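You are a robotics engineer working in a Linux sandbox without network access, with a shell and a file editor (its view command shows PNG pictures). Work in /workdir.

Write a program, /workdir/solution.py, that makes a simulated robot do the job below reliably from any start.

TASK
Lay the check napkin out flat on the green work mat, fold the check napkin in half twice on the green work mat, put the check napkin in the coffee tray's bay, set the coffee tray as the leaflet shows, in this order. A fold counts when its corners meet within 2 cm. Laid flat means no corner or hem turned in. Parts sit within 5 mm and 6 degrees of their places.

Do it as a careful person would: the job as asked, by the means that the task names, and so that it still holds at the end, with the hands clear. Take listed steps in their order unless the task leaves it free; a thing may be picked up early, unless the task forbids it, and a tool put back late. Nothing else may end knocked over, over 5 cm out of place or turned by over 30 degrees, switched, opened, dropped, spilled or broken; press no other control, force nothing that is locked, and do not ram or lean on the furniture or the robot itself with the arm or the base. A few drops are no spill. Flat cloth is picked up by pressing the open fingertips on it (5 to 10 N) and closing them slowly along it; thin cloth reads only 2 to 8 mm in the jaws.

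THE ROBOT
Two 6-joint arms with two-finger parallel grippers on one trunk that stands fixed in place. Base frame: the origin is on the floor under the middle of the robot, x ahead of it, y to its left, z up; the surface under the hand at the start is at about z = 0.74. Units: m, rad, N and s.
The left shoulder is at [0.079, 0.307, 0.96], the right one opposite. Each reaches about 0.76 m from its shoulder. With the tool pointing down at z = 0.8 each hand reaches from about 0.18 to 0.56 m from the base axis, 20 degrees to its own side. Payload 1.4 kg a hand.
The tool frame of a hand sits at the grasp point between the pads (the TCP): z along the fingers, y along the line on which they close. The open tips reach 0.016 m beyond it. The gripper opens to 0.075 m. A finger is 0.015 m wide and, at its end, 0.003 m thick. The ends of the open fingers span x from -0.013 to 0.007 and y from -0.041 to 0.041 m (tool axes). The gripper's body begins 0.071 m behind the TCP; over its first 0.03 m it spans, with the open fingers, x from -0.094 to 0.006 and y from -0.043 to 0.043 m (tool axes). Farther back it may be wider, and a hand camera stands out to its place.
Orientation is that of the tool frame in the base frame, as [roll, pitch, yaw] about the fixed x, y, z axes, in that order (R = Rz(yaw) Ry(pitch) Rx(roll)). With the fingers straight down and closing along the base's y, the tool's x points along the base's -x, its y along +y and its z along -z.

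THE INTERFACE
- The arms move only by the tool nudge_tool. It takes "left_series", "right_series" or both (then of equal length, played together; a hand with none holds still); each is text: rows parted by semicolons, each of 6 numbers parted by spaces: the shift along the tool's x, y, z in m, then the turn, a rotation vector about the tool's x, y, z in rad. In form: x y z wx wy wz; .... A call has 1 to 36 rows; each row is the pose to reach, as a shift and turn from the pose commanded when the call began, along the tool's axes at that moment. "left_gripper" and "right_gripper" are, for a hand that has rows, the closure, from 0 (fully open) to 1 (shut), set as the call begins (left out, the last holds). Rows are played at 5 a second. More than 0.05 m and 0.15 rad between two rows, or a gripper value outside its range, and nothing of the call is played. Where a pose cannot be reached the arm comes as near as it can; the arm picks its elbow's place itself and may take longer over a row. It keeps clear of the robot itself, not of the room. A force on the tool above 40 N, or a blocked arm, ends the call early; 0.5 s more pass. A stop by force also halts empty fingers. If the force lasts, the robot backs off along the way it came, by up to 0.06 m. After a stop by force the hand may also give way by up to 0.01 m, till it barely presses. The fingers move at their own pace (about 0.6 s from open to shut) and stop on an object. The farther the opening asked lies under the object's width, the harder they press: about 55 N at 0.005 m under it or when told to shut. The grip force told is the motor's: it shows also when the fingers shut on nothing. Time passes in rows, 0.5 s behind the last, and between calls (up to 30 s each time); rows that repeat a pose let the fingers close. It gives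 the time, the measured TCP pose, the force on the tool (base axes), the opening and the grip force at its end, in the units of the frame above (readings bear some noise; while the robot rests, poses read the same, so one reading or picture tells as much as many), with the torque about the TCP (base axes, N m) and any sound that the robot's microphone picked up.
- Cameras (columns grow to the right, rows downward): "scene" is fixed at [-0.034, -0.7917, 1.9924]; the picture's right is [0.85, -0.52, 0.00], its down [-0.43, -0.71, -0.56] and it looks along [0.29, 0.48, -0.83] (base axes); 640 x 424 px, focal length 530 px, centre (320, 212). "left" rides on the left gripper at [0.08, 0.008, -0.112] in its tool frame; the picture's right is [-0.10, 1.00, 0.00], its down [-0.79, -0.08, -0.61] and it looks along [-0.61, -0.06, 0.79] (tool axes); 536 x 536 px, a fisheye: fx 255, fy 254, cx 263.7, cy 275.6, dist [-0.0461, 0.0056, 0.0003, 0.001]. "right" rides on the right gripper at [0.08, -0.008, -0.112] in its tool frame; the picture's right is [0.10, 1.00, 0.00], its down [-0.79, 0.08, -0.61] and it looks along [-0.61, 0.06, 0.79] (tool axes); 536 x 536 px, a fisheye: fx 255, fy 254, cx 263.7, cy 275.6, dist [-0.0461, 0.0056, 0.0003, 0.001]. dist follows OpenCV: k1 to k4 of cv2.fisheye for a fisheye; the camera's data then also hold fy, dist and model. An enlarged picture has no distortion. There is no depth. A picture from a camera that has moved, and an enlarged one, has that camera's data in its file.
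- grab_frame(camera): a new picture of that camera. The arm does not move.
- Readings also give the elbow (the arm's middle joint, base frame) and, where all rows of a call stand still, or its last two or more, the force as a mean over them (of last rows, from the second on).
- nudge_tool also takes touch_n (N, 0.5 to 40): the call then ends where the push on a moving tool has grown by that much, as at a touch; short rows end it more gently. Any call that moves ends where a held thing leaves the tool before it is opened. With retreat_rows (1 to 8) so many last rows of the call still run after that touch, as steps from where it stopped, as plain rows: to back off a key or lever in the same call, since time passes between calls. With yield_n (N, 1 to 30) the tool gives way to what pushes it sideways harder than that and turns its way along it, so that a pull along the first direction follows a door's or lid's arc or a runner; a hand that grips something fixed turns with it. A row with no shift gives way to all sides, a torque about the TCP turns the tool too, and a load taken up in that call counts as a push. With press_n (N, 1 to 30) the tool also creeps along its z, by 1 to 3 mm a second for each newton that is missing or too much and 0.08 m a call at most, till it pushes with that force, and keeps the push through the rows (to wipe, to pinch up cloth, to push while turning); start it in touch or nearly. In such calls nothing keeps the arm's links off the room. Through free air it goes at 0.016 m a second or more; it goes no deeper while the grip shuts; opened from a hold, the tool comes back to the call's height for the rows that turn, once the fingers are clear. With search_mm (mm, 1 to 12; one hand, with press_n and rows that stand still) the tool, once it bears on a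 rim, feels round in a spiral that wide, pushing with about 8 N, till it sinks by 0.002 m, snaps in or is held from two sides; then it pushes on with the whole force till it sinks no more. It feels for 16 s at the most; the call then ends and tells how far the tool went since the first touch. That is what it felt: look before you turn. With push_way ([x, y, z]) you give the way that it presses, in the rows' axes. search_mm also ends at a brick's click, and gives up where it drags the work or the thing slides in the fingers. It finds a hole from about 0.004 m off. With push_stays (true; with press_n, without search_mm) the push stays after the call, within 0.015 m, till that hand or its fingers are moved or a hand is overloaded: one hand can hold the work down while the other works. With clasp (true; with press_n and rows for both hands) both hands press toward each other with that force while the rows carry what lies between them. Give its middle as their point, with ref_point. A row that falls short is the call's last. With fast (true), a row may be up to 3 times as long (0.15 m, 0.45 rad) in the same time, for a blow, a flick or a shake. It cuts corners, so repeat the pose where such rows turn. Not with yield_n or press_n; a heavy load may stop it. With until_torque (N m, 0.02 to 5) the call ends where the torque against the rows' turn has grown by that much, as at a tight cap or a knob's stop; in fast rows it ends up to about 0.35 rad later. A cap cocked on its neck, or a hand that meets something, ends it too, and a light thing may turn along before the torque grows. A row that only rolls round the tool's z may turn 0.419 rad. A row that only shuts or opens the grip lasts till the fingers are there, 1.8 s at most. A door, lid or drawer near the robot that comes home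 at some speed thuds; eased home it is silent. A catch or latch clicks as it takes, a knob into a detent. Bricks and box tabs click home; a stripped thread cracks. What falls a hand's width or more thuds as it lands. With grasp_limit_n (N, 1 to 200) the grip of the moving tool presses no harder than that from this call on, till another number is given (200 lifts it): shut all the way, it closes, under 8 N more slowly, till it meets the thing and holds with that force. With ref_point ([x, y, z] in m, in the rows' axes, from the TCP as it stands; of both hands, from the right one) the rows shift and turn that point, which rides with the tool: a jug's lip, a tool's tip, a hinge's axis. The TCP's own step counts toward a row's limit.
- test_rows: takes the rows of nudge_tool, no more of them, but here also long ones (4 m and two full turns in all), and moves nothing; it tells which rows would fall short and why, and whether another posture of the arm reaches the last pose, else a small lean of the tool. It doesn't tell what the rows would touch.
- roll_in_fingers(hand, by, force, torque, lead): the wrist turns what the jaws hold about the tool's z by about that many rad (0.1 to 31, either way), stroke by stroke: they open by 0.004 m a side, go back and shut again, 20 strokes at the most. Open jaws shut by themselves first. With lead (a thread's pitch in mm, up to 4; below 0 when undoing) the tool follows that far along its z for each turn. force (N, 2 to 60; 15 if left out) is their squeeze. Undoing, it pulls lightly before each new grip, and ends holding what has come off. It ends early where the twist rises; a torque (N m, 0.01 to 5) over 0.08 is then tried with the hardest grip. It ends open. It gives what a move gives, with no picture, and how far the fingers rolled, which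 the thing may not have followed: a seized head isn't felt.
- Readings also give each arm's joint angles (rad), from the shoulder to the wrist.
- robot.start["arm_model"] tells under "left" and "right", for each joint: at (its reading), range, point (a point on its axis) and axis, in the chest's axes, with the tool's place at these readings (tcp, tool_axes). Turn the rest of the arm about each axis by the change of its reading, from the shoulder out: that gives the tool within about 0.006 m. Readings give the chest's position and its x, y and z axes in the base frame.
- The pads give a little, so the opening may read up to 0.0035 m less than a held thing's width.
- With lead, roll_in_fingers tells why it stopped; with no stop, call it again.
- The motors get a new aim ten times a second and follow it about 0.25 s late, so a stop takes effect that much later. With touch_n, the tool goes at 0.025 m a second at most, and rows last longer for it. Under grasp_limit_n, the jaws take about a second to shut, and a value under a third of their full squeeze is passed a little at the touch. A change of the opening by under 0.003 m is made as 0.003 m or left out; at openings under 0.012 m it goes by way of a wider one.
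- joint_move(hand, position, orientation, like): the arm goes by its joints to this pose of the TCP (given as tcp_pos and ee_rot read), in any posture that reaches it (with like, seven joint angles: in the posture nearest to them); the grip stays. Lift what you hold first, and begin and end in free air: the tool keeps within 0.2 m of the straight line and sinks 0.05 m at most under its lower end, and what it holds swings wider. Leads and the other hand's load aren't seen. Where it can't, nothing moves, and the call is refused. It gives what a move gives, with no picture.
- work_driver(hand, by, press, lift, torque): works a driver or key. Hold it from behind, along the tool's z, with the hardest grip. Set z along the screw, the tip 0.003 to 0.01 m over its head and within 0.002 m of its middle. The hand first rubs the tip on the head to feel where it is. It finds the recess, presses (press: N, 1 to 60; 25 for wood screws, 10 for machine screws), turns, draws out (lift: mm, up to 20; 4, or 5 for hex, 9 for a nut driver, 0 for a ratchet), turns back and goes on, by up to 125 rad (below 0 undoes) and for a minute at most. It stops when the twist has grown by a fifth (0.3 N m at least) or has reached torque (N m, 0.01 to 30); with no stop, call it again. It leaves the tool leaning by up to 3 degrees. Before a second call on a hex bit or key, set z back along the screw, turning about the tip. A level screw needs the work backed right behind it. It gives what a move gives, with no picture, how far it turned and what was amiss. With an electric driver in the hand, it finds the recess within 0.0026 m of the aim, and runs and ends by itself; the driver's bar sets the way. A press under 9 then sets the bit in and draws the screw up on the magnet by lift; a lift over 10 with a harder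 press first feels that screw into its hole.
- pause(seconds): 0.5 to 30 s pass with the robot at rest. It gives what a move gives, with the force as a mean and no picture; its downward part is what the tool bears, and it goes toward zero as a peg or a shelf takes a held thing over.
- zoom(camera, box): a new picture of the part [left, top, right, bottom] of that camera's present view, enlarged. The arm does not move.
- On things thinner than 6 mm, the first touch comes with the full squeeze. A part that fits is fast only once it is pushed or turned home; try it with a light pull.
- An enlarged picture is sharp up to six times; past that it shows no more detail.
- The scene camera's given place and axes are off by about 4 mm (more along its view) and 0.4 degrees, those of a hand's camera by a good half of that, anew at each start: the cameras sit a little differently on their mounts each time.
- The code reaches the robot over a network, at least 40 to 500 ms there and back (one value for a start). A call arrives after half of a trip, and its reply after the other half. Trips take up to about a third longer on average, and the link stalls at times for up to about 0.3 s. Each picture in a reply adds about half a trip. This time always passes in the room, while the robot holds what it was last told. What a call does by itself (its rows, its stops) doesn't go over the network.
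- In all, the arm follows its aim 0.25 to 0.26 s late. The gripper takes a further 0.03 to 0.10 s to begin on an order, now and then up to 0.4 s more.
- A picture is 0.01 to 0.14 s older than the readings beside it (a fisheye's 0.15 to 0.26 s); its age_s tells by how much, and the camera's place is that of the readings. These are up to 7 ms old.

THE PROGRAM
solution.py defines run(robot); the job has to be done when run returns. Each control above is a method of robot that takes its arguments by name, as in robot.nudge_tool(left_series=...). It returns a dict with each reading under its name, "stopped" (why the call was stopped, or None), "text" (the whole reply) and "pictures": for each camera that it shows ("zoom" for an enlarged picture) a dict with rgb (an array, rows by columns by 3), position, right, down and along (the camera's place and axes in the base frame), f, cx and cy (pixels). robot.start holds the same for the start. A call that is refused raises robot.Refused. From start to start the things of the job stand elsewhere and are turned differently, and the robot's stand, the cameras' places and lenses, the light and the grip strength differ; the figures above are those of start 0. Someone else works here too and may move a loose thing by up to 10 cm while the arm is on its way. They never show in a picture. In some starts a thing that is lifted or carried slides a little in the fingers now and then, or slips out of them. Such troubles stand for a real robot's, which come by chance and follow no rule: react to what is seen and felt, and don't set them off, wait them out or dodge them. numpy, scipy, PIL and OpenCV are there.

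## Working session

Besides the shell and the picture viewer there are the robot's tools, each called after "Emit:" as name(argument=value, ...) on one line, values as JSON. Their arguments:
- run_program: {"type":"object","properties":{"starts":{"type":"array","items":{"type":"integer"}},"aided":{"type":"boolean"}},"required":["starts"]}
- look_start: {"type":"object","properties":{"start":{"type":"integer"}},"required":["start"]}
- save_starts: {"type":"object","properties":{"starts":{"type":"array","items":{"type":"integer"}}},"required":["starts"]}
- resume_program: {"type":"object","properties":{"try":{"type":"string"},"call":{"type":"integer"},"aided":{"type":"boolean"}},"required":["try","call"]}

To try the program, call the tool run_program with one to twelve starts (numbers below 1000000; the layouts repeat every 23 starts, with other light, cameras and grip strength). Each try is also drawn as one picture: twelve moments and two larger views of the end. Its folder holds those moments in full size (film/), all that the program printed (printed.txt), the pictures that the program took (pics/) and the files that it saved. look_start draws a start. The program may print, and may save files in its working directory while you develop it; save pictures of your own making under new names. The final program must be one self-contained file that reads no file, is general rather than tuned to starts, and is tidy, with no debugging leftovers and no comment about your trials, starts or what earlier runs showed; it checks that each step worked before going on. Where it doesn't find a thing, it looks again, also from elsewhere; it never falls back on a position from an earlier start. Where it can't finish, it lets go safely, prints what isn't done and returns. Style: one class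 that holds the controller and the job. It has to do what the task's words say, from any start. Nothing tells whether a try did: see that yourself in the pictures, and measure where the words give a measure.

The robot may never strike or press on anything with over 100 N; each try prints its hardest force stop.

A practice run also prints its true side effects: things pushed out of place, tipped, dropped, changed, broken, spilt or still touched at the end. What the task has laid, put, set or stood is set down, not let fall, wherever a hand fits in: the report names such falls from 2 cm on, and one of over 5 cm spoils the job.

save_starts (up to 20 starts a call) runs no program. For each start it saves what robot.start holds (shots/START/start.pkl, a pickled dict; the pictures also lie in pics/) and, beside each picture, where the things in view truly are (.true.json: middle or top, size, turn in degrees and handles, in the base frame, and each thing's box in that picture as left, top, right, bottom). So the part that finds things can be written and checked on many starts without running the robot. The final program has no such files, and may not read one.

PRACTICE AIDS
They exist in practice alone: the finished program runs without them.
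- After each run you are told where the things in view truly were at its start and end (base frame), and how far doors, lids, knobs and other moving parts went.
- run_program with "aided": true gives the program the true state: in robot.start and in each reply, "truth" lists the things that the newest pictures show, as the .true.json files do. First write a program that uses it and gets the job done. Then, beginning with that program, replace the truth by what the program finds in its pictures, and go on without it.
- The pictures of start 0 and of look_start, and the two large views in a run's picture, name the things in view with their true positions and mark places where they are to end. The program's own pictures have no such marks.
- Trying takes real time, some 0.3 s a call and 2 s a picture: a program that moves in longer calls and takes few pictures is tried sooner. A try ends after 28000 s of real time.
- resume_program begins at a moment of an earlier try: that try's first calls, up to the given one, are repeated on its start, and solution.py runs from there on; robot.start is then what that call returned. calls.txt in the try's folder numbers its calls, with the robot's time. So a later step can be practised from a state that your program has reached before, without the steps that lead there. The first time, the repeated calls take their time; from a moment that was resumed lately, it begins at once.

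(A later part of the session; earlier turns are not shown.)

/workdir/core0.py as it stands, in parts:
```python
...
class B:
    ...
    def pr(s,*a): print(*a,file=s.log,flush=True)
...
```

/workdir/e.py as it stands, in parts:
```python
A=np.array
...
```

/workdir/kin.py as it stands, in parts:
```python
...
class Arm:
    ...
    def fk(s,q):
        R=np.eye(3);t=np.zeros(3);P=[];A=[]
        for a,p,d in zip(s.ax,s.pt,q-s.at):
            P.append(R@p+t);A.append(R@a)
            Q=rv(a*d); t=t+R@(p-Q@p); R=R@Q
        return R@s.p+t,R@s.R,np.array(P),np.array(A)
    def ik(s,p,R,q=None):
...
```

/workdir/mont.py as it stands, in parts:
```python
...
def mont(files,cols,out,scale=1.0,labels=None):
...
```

Emit:
run_program(starts=[19,0,11,18], aided=true)

```text
start 19: the program ran to its end; ended at 32 s after 21 calls; force stops 0; side effects: none; picture: runs/006_start19/film.png
truly, at the start (base frame, m): check napkin middle [0.481, 0.035, 0.763], its own corners [[0.52, 0.163, 0.743], [0.489, 0.046, 0.74], [0.372, -0.06, 0.741], [0.527, 0.026, 0.751]], 20% lying open; coffee tray's bay top [0.449, -0.318, 0.746], turned -87.0 degrees; coffee tray middle [0.544, -0.313, 0.75], turned -87.0 degrees; blue coffee beaker middle [0.341, 0.409, 0.771], turned -86.0 degrees; blue coffee beaker middle [0.431, 0.329, 0.771], turned -86.0 degrees; cream pourer middle [0.516, 0.335, 0.778], turned -86.0 degrees; small tumbler middle [0.511, 0.42, 0.782], turned -86.0 degrees; small tumbler middle [0.601, 0.34, 0.782], turned -86.0 degrees; yellow sugar pot middle [0.426, 0.414, 0.77], turned -86.0 degrees; sugar pot lid middle [0.347, 0.324, 0.759], turned -86.0 degrees; crockery tray middle [0.471, 0.375, 0.746], turned -86.0 degrees
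truly, at the end (base frame, m): check napkin middle [0.428, 0.047, 0.744], its own corners [[0.341, 0.265, 0.747], [0.552, 0.067, 0.741], [0.371, -0.18, 0.742], [0.585, 0.068, 0.741]], 52% lying open; green work mat top [0.52, 0.05, 0.74], turned 0.0 degrees; coffee tray's bay top [0.449, -0.318, 0.746], turned -87.0 degrees; coffee tray middle [0.544, -0.313, 0.75], turned -87.0 degrees; blue coffee beaker middle [0.341, 0.409, 0.771], turned -86.0 degrees; blue coffee beaker middle [0.431, 0.329, 0.771], turned -86.0 degrees; cream pourer middle [0.516, 0.335, 0.778], turned -86.0 degrees; small tumbler middle [0.511, 0.42, 0.782], turned -86.0 degrees; small tumbler middle [0.601, 0.34, 0.782], turned -86.0 degrees; yellow sugar pot middle [0.426, 0.414, 0.77], turned -86.0 degrees; sugar pot lid middle [0.347, 0.324, 0.759], turned -86.0 degrees; crockery tray middle [0.471, 0.375, 0.746], turned -86.0 degrees; coffee tray leaflet middle [0.817, 0.218, 0.873], turned -87.0 degrees
99.9385986328125

start 0: the program ran to its end; ended at 26 s after 19 calls; force stops 0; side effects: ct napkin is still touched; picture: runs/006_start0/film.png
truly, at the start (base frame, m): check napkin middle [0.481, -0.065, 0.763], its own corners [[0.52, 0.063, 0.743], [0.489, -0.054, 0.74], [0.372, -0.16, 0.741], [0.527, -0.074, 0.751]], 20% lying open; coffee tray's bay top [0.476, -0.371, 0.746], turned -75.0 degrees; coffee tray middle [0.567, -0.346, 0.75], turned -75.0 degrees; blue coffee beaker middle [0.34, 0.325, 0.771], turned -94.0 degrees; blue coffee beaker middle [0.419, 0.234, 0.771], turned -94.0 degrees; cream pourer middle [0.504, 0.229, 0.778], turned -94.0 degrees; small tumbler middle [0.51, 0.313, 0.782], turned -94.0 degrees; small tumbler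 middle [0.589, 0.223, 0.782], turned -94.0 degrees; yellow sugar pot middle [0.425, 0.319, 0.77], turned -94.0 degrees; sugar pot lid middle [0.335, 0.24, 0.759], turned -94.0 degrees; crockery tray middle [0.465, 0.274, 0.746], turned -94.0 degrees
truly, at the end (base frame, m): check napkin middle [0.111, -0.09, 0.848], its own corners [[-0.093, -0.109, 0.907], [0.166, 0.026, 0.855], [0.172, -0.089, 0.672], [0.178, -0.066, 0.852]], 27% lying open; green work mat top [0.52, -0.05, 0.74], turned 0.0 degrees; coffee tray's bay top [0.476, -0.371, 0.746], turned -75.0 degrees; coffee tray middle [0.567, -0.346, 0.75], turned -75.0 degrees; blue coffee beaker middle [0.34, 0.325, 0.771], turned -94.0 degrees; blue coffee beaker middle [0.419, 0.234, 0.771], turned -94.0 degrees; cream pourer middle [0.504, 0.229, 0.778], turned -94.0 degrees; small tumbler middle [0.51, 0.313, 0.782], turned -94.0 degrees; small tumbler middle [0.589, 0.223, 0.782], turned -94.0 degrees; yellow sugar pot middle [0.425, 0.319, 0.77], turned -94.0 degrees; sugar pot lid middle [0.335, 0.24, 0.759], turned -94.0 degrees
118.8157958984375

start 11: the program ran to its end; ended at 45 s after 30 calls; force stops 0; side effects: none; picture: runs/006_start11/film.png
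truly, at the start (base frame, m): check napkin middle [0.481, 0.135, 0.763], its own corners [[0.52, 0.263, 0.743], [0.489, 0.146, 0.74], [0.372, 0.04, 0.741], [0.527, 0.126, 0.751]], 20% lying open; coffee tray's bay top [0.445, -0.223, 0.746], turned -86.0 degrees; coffee tray middle [0.539, -0.217, 0.75], turned -86.0 degrees; blue coffee beaker middle [0.324, 0.537, 0.771], turned -85.0 degrees; blue coffee beaker middle [0.417, 0.46, 0.771], turned -85.0 degrees; cream pourer middle [0.501, 0.468, 0.778], turned -85.0 degrees; small tumbler middle [0.494, 0.552, 0.782], turned -85.0 degrees; small tumbler middle [0.586, 0.475, 0.782], turned -85.0 degrees; yellow sugar pot middle [0.409, 0.544, 0.77], turned -85.0 degrees; sugar pot lid middle [0.332, 0.452, 0.759], turned -85.0 degrees; crockery tray middle [0.455, 0.506, 0.746], turned -85.0 degrees
truly, at the end (base frame, m): check napkin middle [0.481, 0.135, 0.763], its own corners [[0.52, 0.263, 0.743], [0.489, 0.146, 0.74], [0.372, 0.04, 0.741], [0.527, 0.126, 0.751]], 20% lying open; coffee tray's bay top [0.382, -0.386, 0.746], turned -105.0 degrees; coffee tray middle [0.474, -0.411, 0.75], turned -105.0 degrees; blue coffee beaker middle [0.324, 0.537, 0.771], turned -85.0 degrees; blue coffee beaker middle [0.417, 0.46, 0.771], turned -85.0 degrees; cream pourer middle [0.501, 0.468, 0.778], turned -85.0 degrees; small tumbler middle [0.494, 0.552, 0.782], turned -85.0 degrees; small tumbler middle [0.586, 0.475, 0.782], turned -85.0 degrees; yellow sugar pot middle [0.409, 0.544, 0.77], turned -85.0 degrees; sugar pot lid middle [0.332, 0.452, 0.759], turned -85.0 degrees; crockery tray middle [0.455, 0.506, 0.746], turned -85.0 degrees
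84.01797866821289

start 18: the program ran to its end; ended at 22 s after 16 calls; force stops 0; side effects: ct napkin is still touched; picture: runs/006_start18/film.png
truly, at the start (base frame, m): check napkin middle [0.531, -0.015, 0.763], its own corners [[0.57, 0.113, 0.743], [0.539, -0.004, 0.74], [0.422, -0.11, 0.741], [0.577, -0.024, 0.751]], 20% lying open; coffee tray's bay top [0.478, -0.317, 0.746], turned -90.0 degrees; coffee tray middle [0.573, -0.318, 0.75], turned -90.0 degrees; blue coffee beaker middle [0.378, 0.388, 0.771], turned -88.0 degrees; blue coffee beaker middle [0.466, 0.306, 0.771], turned -88.0 degrees; cream pourer middle [0.55, 0.309, 0.778], turned -88.0 degrees; small tumbler middle [0.547, 0.394, 0.782], turned -88.0 degrees; small tumbler middle [0.635, 0.312, 0.782], turned -88.0 degrees; yellow sugar pot middle [0.463, 0.391, 0.77], turned -88.0 degrees; sugar pot lid middle [0.381, 0.303, 0.759], turned -88.0 degrees; crockery tray middle [0.506, 0.35, 0.746], turned -88.0 degrees
truly, at the end (base frame, m): check napkin middle [0.458, -0.03, 0.748], its own corners [[0.446, 0.175, 0.763], [0.434, -0.046, 0.74], [0.449, -0.221, 0.758], [0.441, -0.035, 0.741]], 29% lying open; green work mat top [0.57, 0.0, 0.74], turned 0.0 degrees; coffee tray's bay top [0.478, -0.317, 0.746], turned -90.0 degrees; coffee tray middle [0.573, -0.318, 0.75], turned -90.0 degrees; blue coffee beaker middle [0.378, 0.388, 0.771], turned -88.0 degrees; blue coffee beaker middle [0.466, 0.306, 0.771], turned -88.0 degrees; cream pourer middle [0.55, 0.309, 0.778], turned -88.0 degrees; small tumbler middle [0.547, 0.394, 0.782], turned -88.0 degrees; small tumbler middle [0.635, 0.312, 0.782], turned -88.0 degrees; yellow sugar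 pot middle [0.463, 0.391, 0.77], turned -88.0 degrees; sugar pot lid middle [0.381, 0.303, 0.759], turned -88.0 degrees; crockery tray middle [0.506, 0.35, 0.746], turned -88.0 degrees; coffee tray leaflet middle [0.887, 0.17, 0.873], turned -92.0 degrees
101.1294412612915
```

```bash
cd /workdir; for d in $(ls -d runs/*|tail -4); do echo $d; grep -E "NAP|close|down|coffee|empty|drag|turn" $d/log.txt | cut -c1-200; done
```

```text
runs/006_start0
down t 6.5 10 left pos [0.5197 0.0484 0.7594] err mm [ 4.1 -0.3 23.4] deg [-0.9 -0.8 -0.1] F [1.3, 1.0, 7.9] w 0.0378 0.1 None
close t 9.4 22 left pos [0.5215 0.0462 0.7593] err mm [ 5.9 -2.5 23.3] deg [-1.2 -1.2 -0.1] F [-3.3, 2.3, 5.7] w 0.0007 55.1 None
NAP hang [[0.499, 0.067, 0.822], [0.489, -0.054, 0.74], [0.372, -0.16, 0.741], [0.524, -0.07, 0.758]] 0.23 0.831
NAP laid [[0.256, 0.063, 0.746], [0.435, -0.027, 0.74], [0.384, -0.185, 0.741], [0.466, -0.03, 0.764]] 0.3 0.785
NAP hang [[0.466, 0.039, 0.88], [0.405, -0.013, 0.74], [0.382, -0.183, 0.741], [0.44, -0.017, 0.761]] 0.21 0.89
NAP laid [[0.177, 0.092, 0.795], [0.357, 0.012, 0.74], [0.366, -0.161, 0.741], [0.386, 0.013, 0.761]] 0.31 0.808
NAP hang [[0.248, 0.065, 0.903], [0.356, 0.012, 0.74], [0.366, -0.161, 0.741], [0.386, 0.013, 0.76]] 0.26 0.917
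NAP laid [[-0.093, -0.109, 0.907], [0.166, 0.026, 0.855], [0.186, -0.094, 0.672], [0.178, -0.066, 0.852]] 0.28 0.927
runs/006_start11
down t 6.1 10 right pos [ 0.3307 -0.2308  0.7606] err mm [2.2 0.9 2.6] deg [ 0.  -0.2 -0.1] F [0.6, -0.2, 0.5] w 0.045 0.0 None
close t 8.4 16 right pos [ 0.3278 -0.231   0.7595] err mm [-0.7  0.7  1.5] deg [-0.   0.2  0.6] F [0.0, 0.6, 1.6] w 0.0067 58.6 None
drag t 11.0 22 right pos [ 0.276  -0.3446  0.759 ] err mm [-12.5   7.1  -4. ] deg [1.5 3.4 0.6] F [0.8, 2.0, 0.9] w 0.0061 57.8 None
{'name': 'coffee tray', 'centre': [0.487, -0.341, 0.75], 'size': [0.25, 0.43, 0.02], 'yaw': -87.0, 'tilt': 0, 'foot_top_z': [0.74, 0.76]}
turn t 13.5 29 right pos [ 0.272  -0.3476  0.7603] err mm [-16.5   4.1  -2.7] deg [0.9 3.6 2.3] F [0.0, 1.3, -3.3] w 0.0059 58.4 None
{'name': 'coffee tray', 'centre': [0.474, -0.411, 0.75], 'size': [0.25, 0.43, 0.02], 'yaw': -105.0, 'tilt': 0, 'foot_top_z': [0.74, 0.76]}
empty t 18.6 36 right pos [ 0.2861 -0.3514  0.8596] err mm [-2.4  0.3 -3.4] deg [0.3 0.5 0. ] F [-0.6, 0.2, -0.2] w 0.0 44.4 None
{'name': 'coffee tray', 'centre': [0.474, -0.411, 0.75], 'size': [0.25, 0.43, 0.02], 'yaw': -105.0, 'tilt': 0, 'foot_top_z': [0.74, 0.76]}
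runs/006_start18
down t 4.8 8 left pos [0.5691 0.0983 0.7569] err mm [ 3.5 -0.4 20.9] deg [-0.7 -0.7 -0.1] F [-1.0, 0.7, 5.2] w 0.0381 0.0 None
down t 4.8 8 right pos [ 0.4375 -0.0985  0.7575] err mm [ 4.2  1.6 21.5] deg [ 0.6 -0.9  0.1] F [-0.7, -1.8, 6.8] w 0.0378 0.0 None
close t 7.6 23 left pos [0.5699 0.1015 0.7557] err mm [ 4.3  2.8 19.7] deg [ 0.6 -1.  -0.2] F [-2.9, 1.6, 5.3] w 0.0015 30.1 None
close t 7.6 23 right pos [ 0.4394 -0.0951  0.7571] err mm [ 6.1  5.  21.1] deg [ 1.5 -1.3  0.1] F [-0.9, -0.4, 7.9] w 0.0018 28.8 None
NAP  [[0.431, 0.178, 0.961], [0.432, -0.053, 0.754], [0.451, -0.212, 0.974], [0.445, -0.042, 0.746]] 0.17 1.004
straight down t 14.1 59 left pos [0.4443 0.18   0.7665] err mm [-5.7  0.  -8.5] deg [-0.1  0.3  0.3] F [-1.8, 0.9, 1.1] w 0.0013 29.9 None
straight down t 14.1 59 right pos [ 0.4482 -0.2107  0.7786] err mm [-1.8 -0.7  3.6] deg [ 0.4  0.  -0.3] F [-0.3, 0.1, 1.3] w 0.0018 29.2 None
NAP  [[0.443, 0.176, 0.751], [0.439, -0.041, 0.74], [0.446, -0.219, 0.746], [0.447, -0.029, 0.742]] 0.29 0.782
drag fwd t 16.0 69 left pos [0.5454 0.1793 0.7669] err mm [-4.6 -0.7 -8.1] deg [0.3 0.2 0.4] F [-1.3, -0.8, 0.2] w 0.0013 29.5 None
drag fwd t 16.0 69 right pos [ 0.5462 -0.2092  0.7782] err mm [-3.8  0.8  3.2] deg [-0.1 -0.  -0.3] F [-3.1, -0.4, 0.9] w 0.0018 28.9 None
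NAP  [[0.547, 0.176, 0.753], [0.438, -0.041, 0.741], [0.55, -0.219, 0.747], [0.447, -0.029, 0.742]] 0.25 0.785
drag back t 18.0 82 left pos [0.4207 0.1811 0.7604] err mm [  0.7   1.1 -14.6] deg [-0.1  0.5  0.2] F [2.6, -0.4, -1.2] w 0.0013 29.5 None
drag back t 18.0 82 right pos [ 0.4194 -0.2114  0.7712] err mm [-0.6 -1.4 -3.8] deg [ 0.4  0.7 -0.3] F [0.5, -0.6, -0.5] w 0.0018 28.5 None
NAP  [[0.42, 0.179, 0.745], [0.441, -0.041, 0.74], [0.42, -0.229, 0.747], [0.447, -0.028, 0.741]] 0.29 0.78
NAP  [[0.449, 0.173, 0.987], [0.469, -0.042, 0.775], [0.453, -0.213, 0.977], [0.476, -0.033, 0.765]] 0.22 1.01
fast down t 21.6 99 left pos [0.4469 0.1784 0.7791] err mm [ -3.1  -1.6 -10.9] deg [-0.2 -0.   0.2] F [1.9, 0.1, -0.6] w 0.0013 28.2 None
fast down t 21.6 99 right pos [ 0.4497 -0.211   0.7899] err mm [-0.3 -1.  -0.1] deg [ 0.3  0.1 -0.3] F [1.5, -0.9, -0.5] w 0.0018 28.4 None
NAP  [[0.446, 0.175, 0.763], [0.434, -0.046, 0.74], [0.449, -0.221, 0.758], [0.441, -0.035, 0.741]] 0.29 0.786
runs/006_start19
down t 4.9 8 left pos [0.5197 0.1481 0.7565] err mm [ 4.1 -0.6 20.5] deg [-0.5 -0.5 -0.2] F [-3.9, 1.3, 9.3] w 0.038 0.1 None
down t 4.9 8 right pos [ 0.3874 -0.0487  0.7579] err mm [ 4.1  1.4 21.9] deg [ 0.5 -0.5  0.1] F [-0.6, -1.2, 7.4] w 0.038 0.1 None
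close t 8.1 23 left pos [0.5208 0.1482 0.7563] err mm [ 5.2 -0.5 20.3] deg [-0.3 -1.  -0.1] F [-2.0, 1.6, 6.3] w 0.0014 35.1 None
close t 8.1 23 right pos [ 0.3873 -0.0484  0.7576] err mm [ 4.   1.7 21.6] deg [ 0.5 -0.4  0.1] F [-1.8, -1.5, 8.8] w 0.0016 31.4 None
NAP  [[0.555, 0.225, 0.994], [0.545, 0.032, 0.781], [0.548, -0.156, 1.0], [0.562, 0.025, 0.755]] 0.2 1.021
NAP  [[0.364, 0.23, 0.764], [0.552, 0.067, 0.741], [0.359, -0.16, 0.763], [0.586, 0.068, 0.741]] 0.48 0.778
NAP  [[0.341, 0.265, 0.747], [0.552, 0.067, 0.741], [0.371, -0.18, 0.742], [0.585, 0.068, 0.741]] 0.52 0.77
down t 26.5 86 right pos [0.5125 0.0204 0.7649] err mm [-32.7 -43.2  28.9] deg [-0.5  2.3  1.6] F [1.6, 1.1, 1.0] w 0.0372 0.0 None
close t 29.9 93 right pos [0.5106 0.0188 0.7609] err mm [-34.6 -44.8  24.9] deg [-0.9  2.5  1.6] F [0.3, 0.4, 1.7] w 0.0004 0.1 None
NAP top 3 [[0.341, 0.265, 0.747], [0.552, 0.067, 0.741], [0.371, -0.18, 0.742], [0.585, 0.068, 0.741]] 0.52 0.77
```

```bash
cd /workdir; sed -n 2,14p runs/006_start0/log.txt | cut -c1-230; tail -n 7 runs/006_start19/log.txt | cut -c1-200; python3 -c "
import pickle
for d in ['006_start0','006_start19']:
    R=pickle.load(open(f'runs/{d}/rec.pkl','rb'))
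    for r in R:
        ex={k:v for k,v in r['r'].items() if not k.startswith(('left_','right_','chest','truth','clock','stopped','left joints','right joints'))}
        if ex: print(d,r['tag'],ex,r['r']['left_joint angles'],r['r']['right_joint angles'])
"; ls runs/006_start19/pics | grep png | tr '\n' ' '
```

```text
above t 4.9 6 left pos [0.5199 0.0497 0.8045] err mm [4.3 1.  4.5] deg [-1. -1.  0.] F [-4.9, 1.4, -0.7] w 0.0382 0.1 None
down t 6.5 10 left pos [0.5197 0.0484 0.7594] err mm [ 4.1 -0.3 23.4] deg [-0.9 -0.8 -0.1] F [1.3, 1.0, 7.9] w 0.0378 0.1 None
close t 9.4 22 left pos [0.5215 0.0462 0.7593] err mm [ 5.9 -2.5 23.3] deg [-1.2 -1.2 -0.1] F [-3.3, 2.3, 5.7] w 0.0007 55.1 None
up t 10.7 30 left pos [0.5204 0.0483 0.8585] err mm [  70.4  143.3 -341.5] deg [11.8 36.8 37.9] F [-1.7, 2.0, 0.0] w 0.0007 55.8 None
NAP hang [[0.499, 0.067, 0.822], [0.489, -0.054, 0.74], [0.372, -0.16, 0.741], [0.524, -0.07, 0.758]] 0.23 0.831
lay t 13.7 47 left pos [0.2535 0.063  0.75  ] err mm [-76.5 -42.  -40. ] deg [ 0.4 26.2 35.7] F [7.1, -0.2, 21.8] w 0.0007 55.3 None
NAP laid [[0.256, 0.063, 0.746], [0.435, -0.027, 0.74], [0.384, -0.185, 0.741], [0.466, -0.03, 0.764]] 0.3 0.785
up t 16.6 66 left pos [0.4772 0.0283 0.9114] err mm [  27.2  123.3 -288.6] deg [10.9 40.2 38. ] F [-3.0, 1.1, -1.7] w 0.0007 55.2 None
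NAP hang [[0.466, 0.039, 0.88], [0.405, -0.013, 0.74], [0.382, -0.183, 0.741], [0.44, -0.017, 0.761]] 0.21 0.89
lay t 19.7 83 left pos [0.1786 0.0812 0.8063] err mm [-151.4  -23.8   16.3] deg [ 9.1 31.5 12. ] F [1.6, -0.9, -0.6] w 0.0007 54.5 None
NAP laid [[0.177, 0.092, 0.795], [0.357, 0.012, 0.74], [0.366, -0.161, 0.741], [0.386, 0.013, 0.761]] 0.31 0.808
up t 21.5 93 left pos [0.2513 0.0573 0.9152] err mm [-198.7  152.3 -284.8] deg [24.5 64.7 78.6] F [-2.6, 1.4, -0.7] w 0.0007 55.4 None
NAP hang [[0.248, 0.065, 0.903], [0.356, 0.012, 0.74], [0.366, -0.161, 0.741], [0.386, 0.013, 0.76]] 0.26 0.917
look t 20.7 74 right pos [ 0.3271 -0.2143  0.9243] err mm [-2.9  0.7 -5.7] deg [-0.5  1.  -0. ] F [-0.5, -0.5, -0.6] w 0.0452 0.0 None
NAP  [[0.341, 0.265, 0.747], [0.552, 0.067, 0.741], [0.371, -0.18, 0.742], [0.585, 0.068, 0.741]] 0.52 0.77
above t 24.7 83 right pos [0.5088 0.0155 0.8202] err mm [-36.4 -48.1  20.2] deg [-1.5  3.7  1.7] F [-0.6, 0.8, 0.9] w 0.0372 0.1 None
down t 26.5 86 right pos [0.5125 0.0204 0.7649] err mm [-32.7 -43.2  28.9] deg [-0.5  2.3  1.6] F [1.6, 1.1, 1.0] w 0.0372 0.0 None
close t 29.9 93 right pos [0.5106 0.0188 0.7609] err mm [-34.6 -44.8  24.9] deg [-0.9  2.5  1.6] F [0.3, 0.4, 1.7] w 0.0004 0.1 None
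lift t 31.5 96 right pos [0.473  0.0184 0.8638] err mm [-32.2 -45.2   7.8] deg [-1.9  4.3  1.9] F [-0.6, -1.4, -1.7] w 0.0004 0.0 None
NAP top 3 [[0.341, 0.265, 0.747], [0.552, 0.067, 0.741], [0.371, -0.18, 0.742], [0.585, 0.068, 0.741]] 0.52 0.77
006_start0 up {'left hand out of reach, approached as far as the arm can': "row 3 (row 3: the arm can't take that pose from this posture; short by 0.011 m and 0.0 rad)"} [0.485, 1.227, 0.0, 0.37, 1.346, 1.644, 0.478] [-0.534, -0.171, 0.0, 1.976, 1.197, 1.489, -0.522]
006_start0 lay {'left hand out of reach, approached as far as the arm can': "row 11 (row 11: the arm would meet the robot's body; short by 0.013 m and 0.017 rad)"} [0.654, 0.712, 0.0, 1.943, 0.621, 1.323, 0.756] [-0.536, -0.171, 0.0, 1.976, 1.197, 1.489, -0.522]
006_start0 up {'left hand out of reach, approached as far as the arm can': 'row 9 (row 9: joint 4 at its end (1 is at the shoulder); short by 0.012 m and 0.017 rad)'} [0.543, 1.073, 0.0, 0.459, 1.443, 1.609, 0.562] [-0.536, -0.173, 0.0, 1.976, 1.197, 1.489, -0.522]
006_start0 lay {'left hand out of reach, approached as far as the arm can': "row 11 (row 11: the arm would meet the robot's body; short by 0.034 m and 0.105 rad)"} [0.798, 0.565, 0.0, 1.99, 1.047, 1.422, 1.463] [-0.536, -0.173, 0.0, 1.976, 1.197, 1.489, -0.522]
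006_start0 up {'left hand out of reach, approached as far as the arm can': 'row 4 (row 4: joint 4 at its end (1 is at the shoulder); short by 0.018 m and 0.07 rad)'} [0.712, 0.565, 0.0, 1.471, 1.522, 1.475, 1.347] [-0.536, -0.173, 0.0, 1.976, 1.197, 1.489, -0.522]
006_start0 lay {'left hand out of reach, approached as far as the arm can': 'row 13 (row 13: joint 6 at its end (1 is at the shoulder); short by 0.011 m and 0.017 rad)'} [1.616, 0.353, 0.0, 1.981, 0.365, 0.869, 2.053] [-0.536, -0.173, 0.0, 1.976, 1.197, 1.489, -0.522]
006_start19 above {'right hand out of reach, approached as far as the arm can': "row 9 (row 9: the arm can't take that pose from this posture; short by 0.021 m and 0.017 rad)"} [0.126, 0.175, 0.0, 1.857, 1.126, 1.566, -0.398] [0.614, 1.333, 0.0, 0.314, 1.223, 1.637, 0.229]
000_left.png 000_right.png 000_scene.png 007_scene.png 010_scene.png 013_right.png 014_zoom.png 015_scene.png 018_right.png 022_right.png 023_scene.png 
```

```bash
cd /workdir; cat > vis.py <<'E'
import numpy as np, cv2, json
def load(path):
    c=json.load(open(path[:-4]+'.json')); c={k:(np.array(v) if isinstance(v,list) else v) for k,v in c.items()}
    c['rgb']=cv2.imread(path)[:,:,::-1].copy(); return c
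def proj(c,P):
    d=(np.asarray(P,float)-c['position'])@np.array([c['right'],c['down'],c['along']]).T
    if 'dist' in c:
        r=np.hypot(d[...,0],d[...,1])+1e-12; t=np.arctan2(r,d[...,2]); k=c['dist']; t2=t*t
        s=t*(1+t2*(k[0]+t2*(k[1]+t2*(k[2]+t2*k[3]))))/r
        return np.stack([c['cx']+c['f']*d[...,0]*s,c['cy']+c['fy']*d[...,1]*s],-1)
    return np.stack([c['cx']+c['f']*d[...,0]/d[...,2],c['cy']+c['f']*d[...,1]/d[...,2]],-1)
def top(c,x0,x1,y0,y1,res=0.001,z=0.741):
    X,Y=np.meshgrid(np.arange(x1,x0,-res),np.arange(y1,y0,-res),indexing='ij')
    uv=proj(c,np.stack([X,Y,np.full_like(X,z)],-1)).astype(np.float32)
    return cv2.remap(c['rgb'],uv[...,0],uv[...,1],cv2.INTER_LINEAR)
E
python3 -c "
from vis import *; from mont import *
d='runs/006_start19/pics/'
a=[top(load(d+f),0.27,0.67,-0.24,0.32,0.0008)[:,:,::-1] for f in ['014_zoom.png','013_right.png','015_scene.png']]
mont(a+[cv2.imread(d+'014_zoom.png')],2,'v/a.png')"
```

```text
(no output)
```

View /workdir/v/a.png

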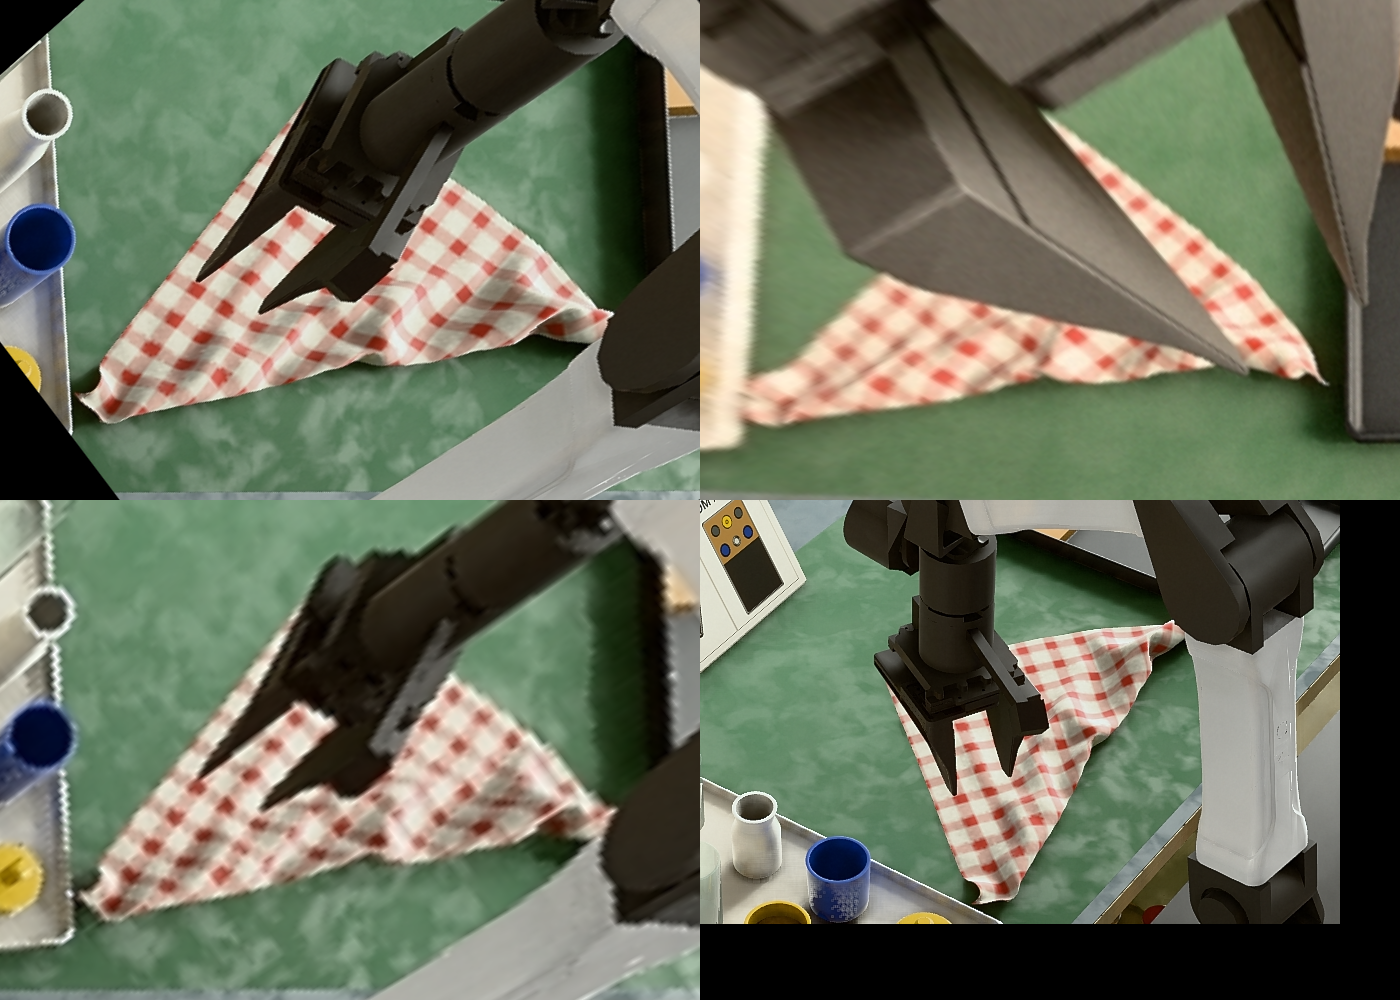

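```bash
cd /workdir; ls runs/006_start11/pics | grep png | tr '\n' ' '; python3 -c "
from vis import *; from mont import *
import glob
d='runs/006_start11/pics/'
f=sorted(glob.glob(d+'*right.png'))
mont(f[2:3]+f[3:9]+sorted(glob.glob(d+'*zoom.png')),4,'v/a.png',0.8)"
```

```text
000_left.png 000_right.png 000_scene.png 002_right.png 005_right.png 008_scene.png 010_scene.png 017_right.png 020_right.png 022_right.png 025_right.png 027_right.png 029_right.png 032_right.png 035_right.png 036_zoom.png 
```

View /workdir/v/a.png

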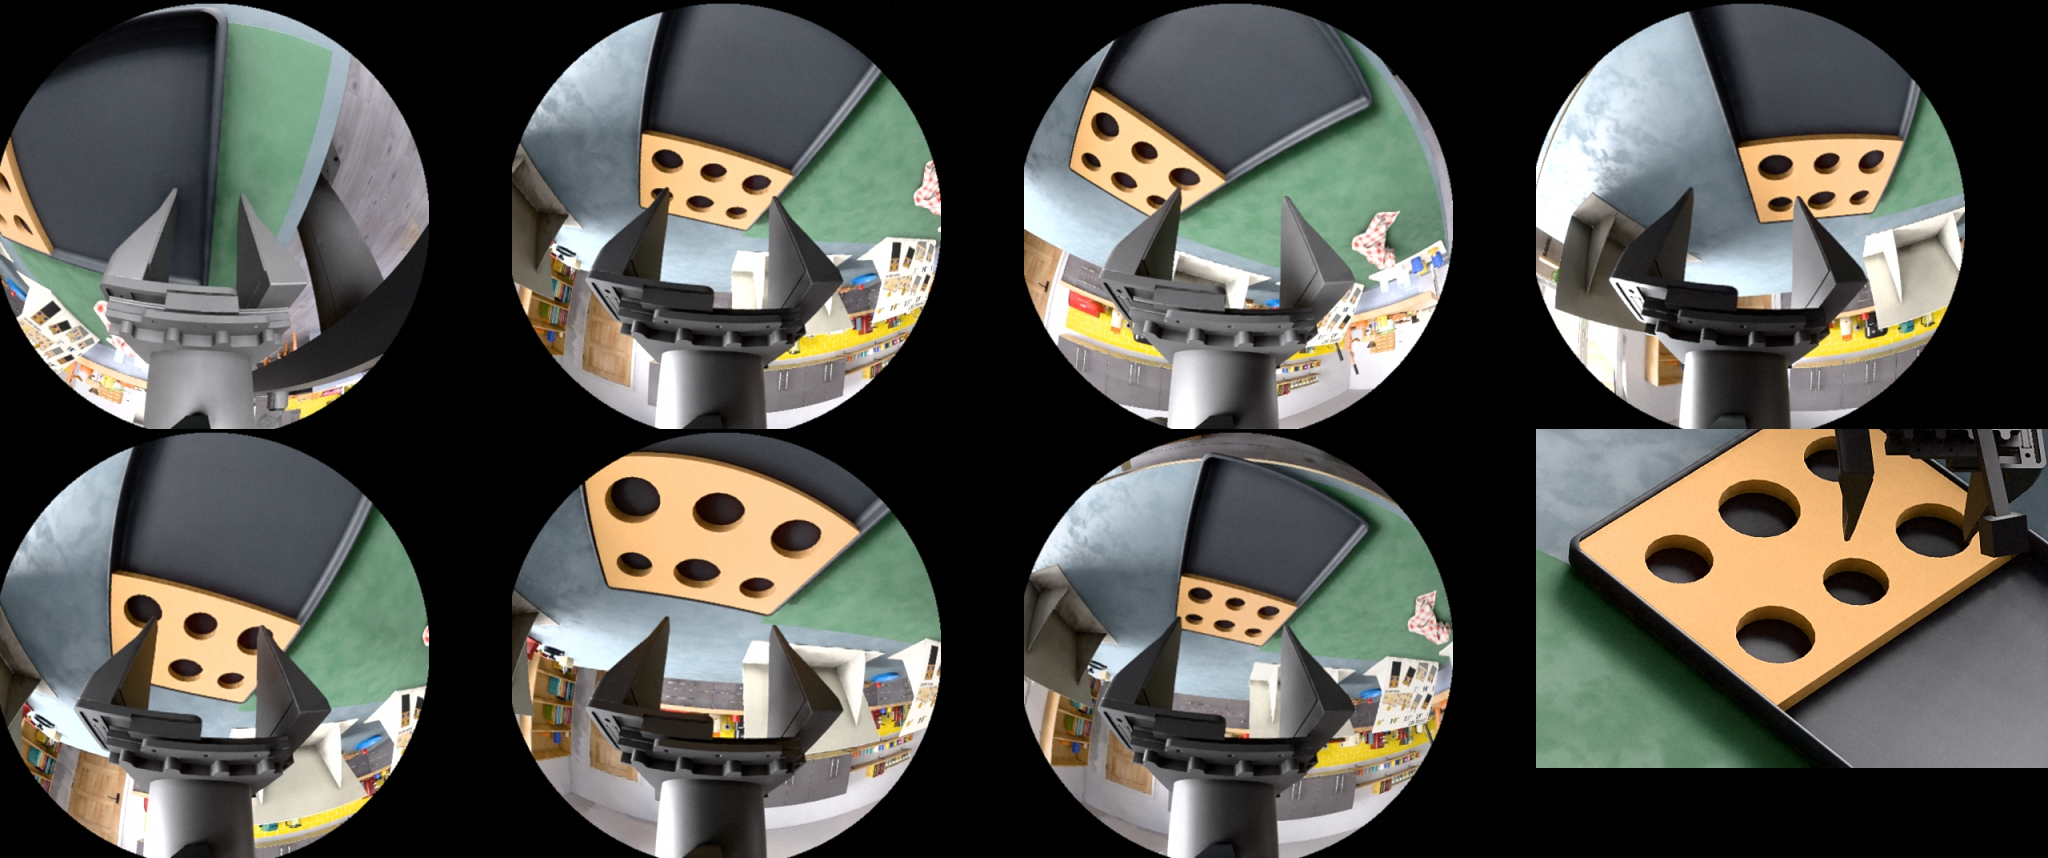

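```bash
cd /workdir; cat > t1.py <<'E'
from vis import *; from mont import *
out=[]
for f,c,yaw in [('runs/004_start6/pics/005_zoom.png',(0.57,-0.395),-104),('runs/006_start11/pics/036_zoom.png',(0.474,-0.411),-105)]:
    cam=load(f); a=np.radians(yaw+90); u=np.array([np.cos(a),np.sin(a),0]); v=np.array([-u[1],u[0],0])
    res=0.0004
    U,V=np.meshgrid(np.arange(0.24,-0.02,-res),np.arange(0.15,-0.15,-res),indexing='ij')
    P=np.r_[c,0.758]+U[...,None]*u+V[...,None]*v
    uv=proj(cam,P).astype(np.float32); im=cv2.remap(cam['rgb'],uv[...,0],uv[...,1],cv2.INTER_LINEAR)
    r=im[...,0].astype(float); ref=np.median(r[(abs(U-0.115)<0.008)&(abs(V)<0.08)])
    m=((r>0.82*ref)&(im[...,2]<0.75*r)).astype(np.uint8)
    cs,h=cv2.findContours(m,cv2.RETR_CCOMP,cv2.CHAIN_APPROX_NONE)
    for k in cs:
        if cv2.contourArea(k)>3000:
            (x,y),(w,hh),an=cv2.fitEllipse(k) if cv2.contourArea(k)<40000 else cv2.minAreaRect(k)
            print('u %.4f v %.4f d %.4f %.4f ang %.1f'%(0.24-y*res,0.15-x*res,w*res-res,hh*res-res,an))
    print(); out.append(im[:,:,::-1])
mont(out,2,'v/a.png')
E
python3 t1.py
```

```text
u 0.1016 v 0.0029 d 0.1864 0.2354 ang 89.7
u 0.0526 v 0.0025 d 0.0432 0.0434 ang 56.9
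u 0.0522 v 0.0771 d 0.0510 0.0512 ang 66.1
u 0.1413 v 0.0776 d 0.0450 0.0454 ang 52.7
u 0.1422 v -0.0714 d 0.0452 0.0454 ang 66.5
u 0.1417 v 0.0031 d 0.0549 0.0553 ang 58.4

u 0.1243 v -0.0038 d 0.2368 0.1888 ang 0.2
u 0.0746 v -0.0040 d 0.0439 0.0443 ang 56.1
u 0.0748 v 0.0711 d 0.0516 0.0521 ang 60.3
u 0.1651 v 0.0707 d 0.0457 0.0463 ang 57.0
u 0.1649 v -0.0045 d 0.0557 0.0564 ang 57.3
```

View /workdir/v/a.png

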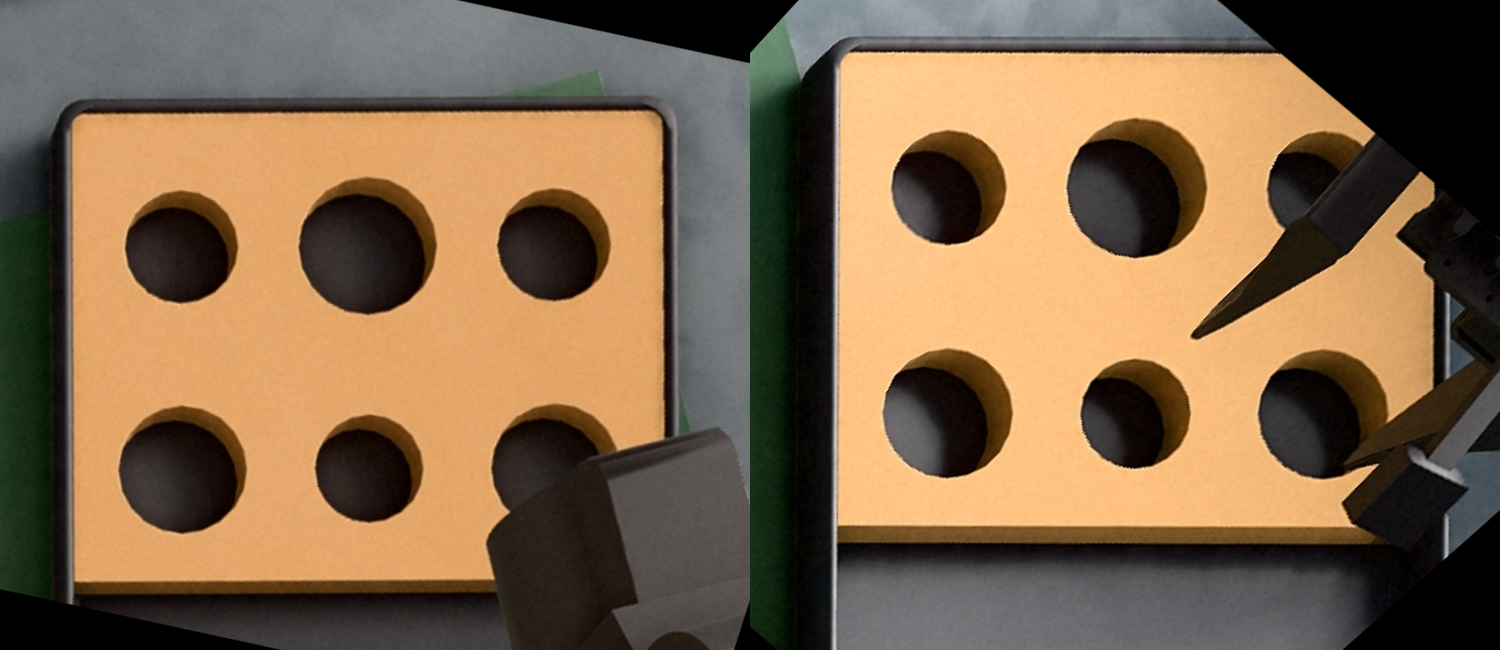

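```bash
cd /workdir; cat > t2.py <<'E'
from vis import *; from mont import *
import glob,pickle
from scipy.optimize import least_squares
from scipy.spatial.transform import Rotation as Rot
from scipy.ndimage import map_coordinates
np.set_printoptions(precision=1,suppress=True)
def rv(v): return Rot.from_rotvec(v).as_matrix()
H=[(0.155,0.075,.023),(0.155,0,.028),(0.155,-.075,.023),(.065,.075,.026),(.065,0,.022),(.065,-.075,.026)]
P=[];N=[]
for u,v,r in H:
    for a in np.arange(0,6.28,0.2):
        d=np.array([np.cos(a),np.sin(a),0]); P.append(np.array([u,v,0])+r*d); N.append(-d)
for v in np.arange(-.11,.111,.01): P.append([.02,v,0]);N.append([-1,0,0])
P=np.array(P);N=np.array(N,float)
def moved(c,w,t,piv):
    Q=rv(w); d=dict(c); d['position']=piv+Q@(c['position']-piv)+t
    for k in('right','down','along'): d[k]=Q@c[k]
    return d
def fit(c,cen,yaw,piv):
    Rz=rv([0,0,yaw]); W=P@Rz.T+np.r_[cen,0.758]; M=N@Rz.T
    im=c['rgb'].astype(np.float32); g=np.clip(im[...,0]-0.6*im[...,2],0,None)
    best=None
    for dx in np.arange(-.03,.031,.005):
      for dy in np.arange(-.03,.031,.005):
        a=proj(c,W-0.004*M+[dx,dy,0]);b=proj(c,W+0.006*M+[dx,dy,0])
        s=(map_coordinates(g,a.T[::-1],order=1)-map_coordinates(g,b.T[::-1],order=1)).sum()
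        if best is None or s>best[0]: best=(s,dx,dy)
    x=np.r_[0,0,0,-best[1],-best[2],0]
    for rng in (8,6,4,3,2):
        k=moved(c,x[:3],x[3:],piv); p=proj(k,W); T=np.cross(M,[0,0,1]); t=proj(k,W+1e-3*T)-p; n=t[:,::-1]*[1,-1]; n/=np.linalg.norm(n,axis=1)[:,None]
        n*=np.sign(((proj(k,W+1e-3*M)-p)*n).sum(1))[:,None]
        s=np.arange(-rng-3,rng+3.01,0.25); pr=map_coordinates(g,(p[:,None]+s[None,:,None]*n[:,None]).transpose(2,0,1)[::-1],order=1)
        G=pr[:,:-4]-pr[:,4:]; ss=s[2:-2]; lv=np.percentile(pr[:,0],70)
        pk=(G[:,1:-1]>=G[:,:-2])&(G[:,1:-1]>G[:,2:])&(G[:,1:-1]>0.07*lv)&(pr[:,:-6]>0.8*lv)
        ok=pk.any(1); e=p+ss[1:-1][pk.argmax(1)][:,None]*n
        f=lambda x:np.r_[((proj(moved(c,x[:3],x[3:],piv),W[ok])-e[ok])*n[ok]).sum(1),x[:3]/0.1,x[3:]/0.02]
        r=least_squares(f,x,loss='soft_l1',f_scale=0.3,x_scale=[.05]*3+[.01]*3); x=r.x
    return x,ok.mean(),np.median(abs(r.fun))
R=pickle.load(open('runs/006_start11/rec.pkl','rb'))
cal=[r for r in R if r['tag']=='cal']
for f,r in zip(sorted(glob.glob('runs/006_start11/pics/*right.png'))[3:],cal):
    c=load(f); tcp=np.array(r['r']['right_tcp_pos'])
    x,ok,res=fit(c,(0.474,-0.411),np.radians(-15),tcp)
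    Rt=Rot.from_euler('xyz',r['r']['right_ee_rot']).as_matrix()
    print(f[-13:],'deg base',np.degrees(x[:3]),'tool',np.degrees(Rt.T@x[:3]),'tcp mm',x[3:]*1000,'%.2f %.2f'%(ok,res),np.round(r['r']['right_joint angles'],2))
E
python3 t2.py
cat > t3.py <<'E'
from kin import *
import glob
np.set_printoptions(precision=3,suppress=True,linewidth=150)
for d in ['006_start11','006_start18']:
    s=pickle.load(open('shots/%s/start.pkl'%d.split('start')[1],'rb')); R=pickle.load(open(f'runs/{d}/rec.pkl','rb'))
    h='right'; A=Arm(s['arm_model'][h],np.array(s['chest position'])); k=[0,1,3,4,5,6]; q0=np.array(s[h+'_joint angles'])[k]
    for r in R:
        q=np.array(r['r'][h+'_joint angles'])[k]; p,Q,_,_=A.fk(q); qc,e=A.ik(*r['cmd'][h],q)
        print('%-8s'%r['tag'][:8],'fk-read mm',((p-r['r'][h+'_tcp_pos'])*1000).round(1),'dq',(q-q0).round(2),'cmd-q mrad',((qc-q)*1000).round(0)); q0=q
E
python3 t3.py
```

```text
017_right.png deg base [-1.3 -5.7 -2.7] tool [ 2.  -5.6  2.2] tcp mm [ 0.9 -4.   6.8] 0.71 0.34 [-0.3  0.4  0.   1.7  0.8  1.5 -0.3]
020_right.png deg base [-0.4 -5.8 -3. ] tool [ 3.8 -4.8  2.1] tcp mm [-0.1 -1.2  4.9] 0.73 0.31 [-0.1  0.4  0.   1.8  0.8  1.4 -0.6]
022_right.png deg base [-2.1 -5.8 -2.5] tool [-0.3 -6.1  2.6] tcp mm [  0.7 -10.3   5.6] 0.73 0.35 [-0.5  0.5  0.   1.6  0.8  1.6  0. ]
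025_right.png deg base [-1.9 -5.7 -3.1] tool [ 1.8 -5.7  3.1] tcp mm [-0.  -3.4 -0.1] 0.64 0.41 [-0.2  0.9  0.   1.1  1.2  1.6 -0.2]
027_right.png deg base [-0.3 -5.6 -2.7] tool [ 1.5 -5.6  2.3] tcp mm [-2.3 -4.8 12.4] 0.72 0.27 [-0.2  0.8  0.   1.3  0.6  1.5 -0.2]
029_right.png deg base [ -0.7 -12.    1.6] tool [  0.1 -12.   -1.6] tcp mm [-113.   -12.9  -23.3] 0.40 1.23 [-0.4 -0.1  0.   2.   0.9  1.4 -0.4]
032_right.png deg base [-0.3 -6.2 -2.8] tool [ 5.5 -2.9  2.7] tcp mm [-4.4 -0.2  1.8] 0.80 0.50 [-0.1  0.7  0.   1.4  1.   1.6 -1.1]
035_right.png deg base [-1.3 -6.2 -2.3] tool [-3.4 -5.   2.9] tcp mm [ 2.6 -6.5  4.5] 0.64 0.33 [-0.3  0.8  0.   1.2  0.9  1.7  0.6]
above    fk-read mm [-0.  -0.3 -0.3] dq [-0.37 -0.13  0.52 -0.38  0.   -2.  ] cmd-q mrad [ -1. -16.  14. -10.  -0.  -4.]
down     fk-read mm [0.2 0.1 0.1] dq [ 0.    0.29  0.2  -0.5   0.    0.  ] cmd-q mrad [-1.  5.  9. -9. -2. -4.]
close    fk-read mm [ 0.6 -0.3 -0. ] dq [ 0.    0.    0.01  0.   -0.   -0.01] cmd-q mrad [-1.  5.  2. -9.  2.  9.]
drag     fk-read mm [ 0.1 -0.1 -0. ] dq [-0.43 -0.16  0.27 -0.04 -0.02 -0.43] cmd-q mrad [-11. -17.   4. -47.  26.   2.]
turn     fk-read mm [-0.3  0.2 -0. ] dq [-0.01  0.03 -0.04  0.02  0.01  0.31] cmd-q mrad [ -8.  -4. -17. -43.  14.  32.]
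open     fk-read mm [ 0.1 -0.1 -0.2] dq [-0.01  0.   -0.01 -0.03  0.    0.02] cmd-q mrad [ -1.  -4.  -8. -11.  12.  13.]
up       fk-read mm [ 0.3 -0.2  0.2] dq [ 0.   -0.36 -0.11  0.45  0.01 -0.33] cmd-q mrad [  3. -11. -10.  14.   5.  -1.]
empty    fk-read mm [-0.1 -0.1 -0.2] dq [ 0.   -0.01  0.    0.01  0.   -0.  ] cmd-q mrad [  2.  -6. -10.   7.   4.   2.]
open     fk-read mm [0.3 0.1 0.2] dq [ 0. -0. -0.  0.  0.  0.] cmd-q mrad [ 0. -4. -8.  7.  4.  1.]
cal      fk-read mm [-0.3  0.3 -0.3] dq [-0.26  0.43 -0.69  0.01 -0.08  1.38] cmd-q mrad [-6.  8. -6. -6.  4. 10.]
cal      fk-read mm [ 0.   0.4 -0.3] dq [ 0.2  -0.01  0.1  -0.05 -0.06 -0.28] cmd-q mrad [  1.  -9.  12. -10.  -7. -12.]
cal      fk-read mm [-0.1 -0.  -0.8] dq [-0.39  0.14 -0.19  0.    0.14  0.61] cmd-q mrad [ -7.  11. -18.  10.   8.   8.]
cal      fk-read mm [0.1 0.1 0.1] dq [ 0.24  0.37 -0.51  0.39 -0.01 -0.26] cmd-q mrad [ 1.  6. 10. -9.  4. -9.]
cal      fk-read mm [-0.6  0.  -0.9] dq [ 0.   -0.08  0.22 -0.63 -0.11  0.02] cmd-q mrad [  4. -15.  12. -17.  -6.   6.]
cal      fk-read mm [-0.  -0.1 -0.1] dq [-0.17 -0.85  0.7   0.3  -0.02 -0.17] cmd-q mrad [-10. -12.   7.  24. -11. -15.]
cal      fk-read mm [-0.2  0.3  0.1] dq [ 0.35  0.77 -0.62  0.18  0.12 -0.71] cmd-q mrad [  4.  22. -27.  12.   9.  -9.]
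cal      fk-read mm [-0.4 -0.2 -0.6] dq [-0.2   0.12 -0.16 -0.1   0.1   1.68] cmd-q mrad [ -3.  10.   4. -12.   5.  10.]
above    fk-read mm [ 0.7 -0.   0.5] dq [ 0.2   0.56 -0.22 -0.33  0.    0.54] cmd-q mrad [  3.  15. -11.  -2.   2.   6.]
down     fk-read mm [-0.  -0.5 -0.2] dq [ 0.    0.09  0.03 -0.14 -0.    0.  ] cmd-q mrad [  3.  45.  11. -38.   4.   5.]
close    fk-read mm [-0.1  0.2  0.2] dq [ 0.    0.    0.   -0.01 -0.01  0.  ] cmd-q mrad [  1.  45.  11. -24.  16.   3.]
lift     fk-read mm [-0.1 -0.5  0.4] dq [-0.   -0.12 -0.1   0.25  0.01 -0.  ] cmd-q mrad [  3. -10.  -6.   7.   9.   5.]
up       fk-read mm [-0.2 -0.  -0.7] dq [-0.2  -0.53  0.12 -0.   -0.05 -0.88] cmd-q mrad [ -3. -14. -20.   9.   2.  -8.]
straight fk-read mm [-0.  -0.1  0.4] dq [ 0.01  0.41  0.3  -0.49  0.03 -0.  ] cmd-q mrad [ 4. 16. -9. -5.  7. -3.]
drag fwd fk-read mm [ 0.  -0.2 -0.1] dq [-0.05  0.2  -0.34 -0.02 -0.03 -0.04] cmd-q mrad [ -3.  20. -25.   6.  -5.  -8.]
drag bac fk-read mm [-0.5  0.2 -0.5] dq [ 0.06 -0.26  0.49 -0.05  0.03  0.05] cmd-q mrad [  6. -15.   5.  -2.   8.   1.]
up       fk-read mm [-0.3 -0.3 -0.1] dq [-0.02 -0.36 -0.46  0.56 -0.03 -0.01] cmd-q mrad [ -3. -10. -16.   4.  -2. -10.]
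fast dow fk-read mm [0.4 0.3 0.5] dq [ 0.01  0.4   0.29 -0.45  0.03 -0.  ] cmd-q mrad [ 4.  2. -1.  1.  5. -3.]
```

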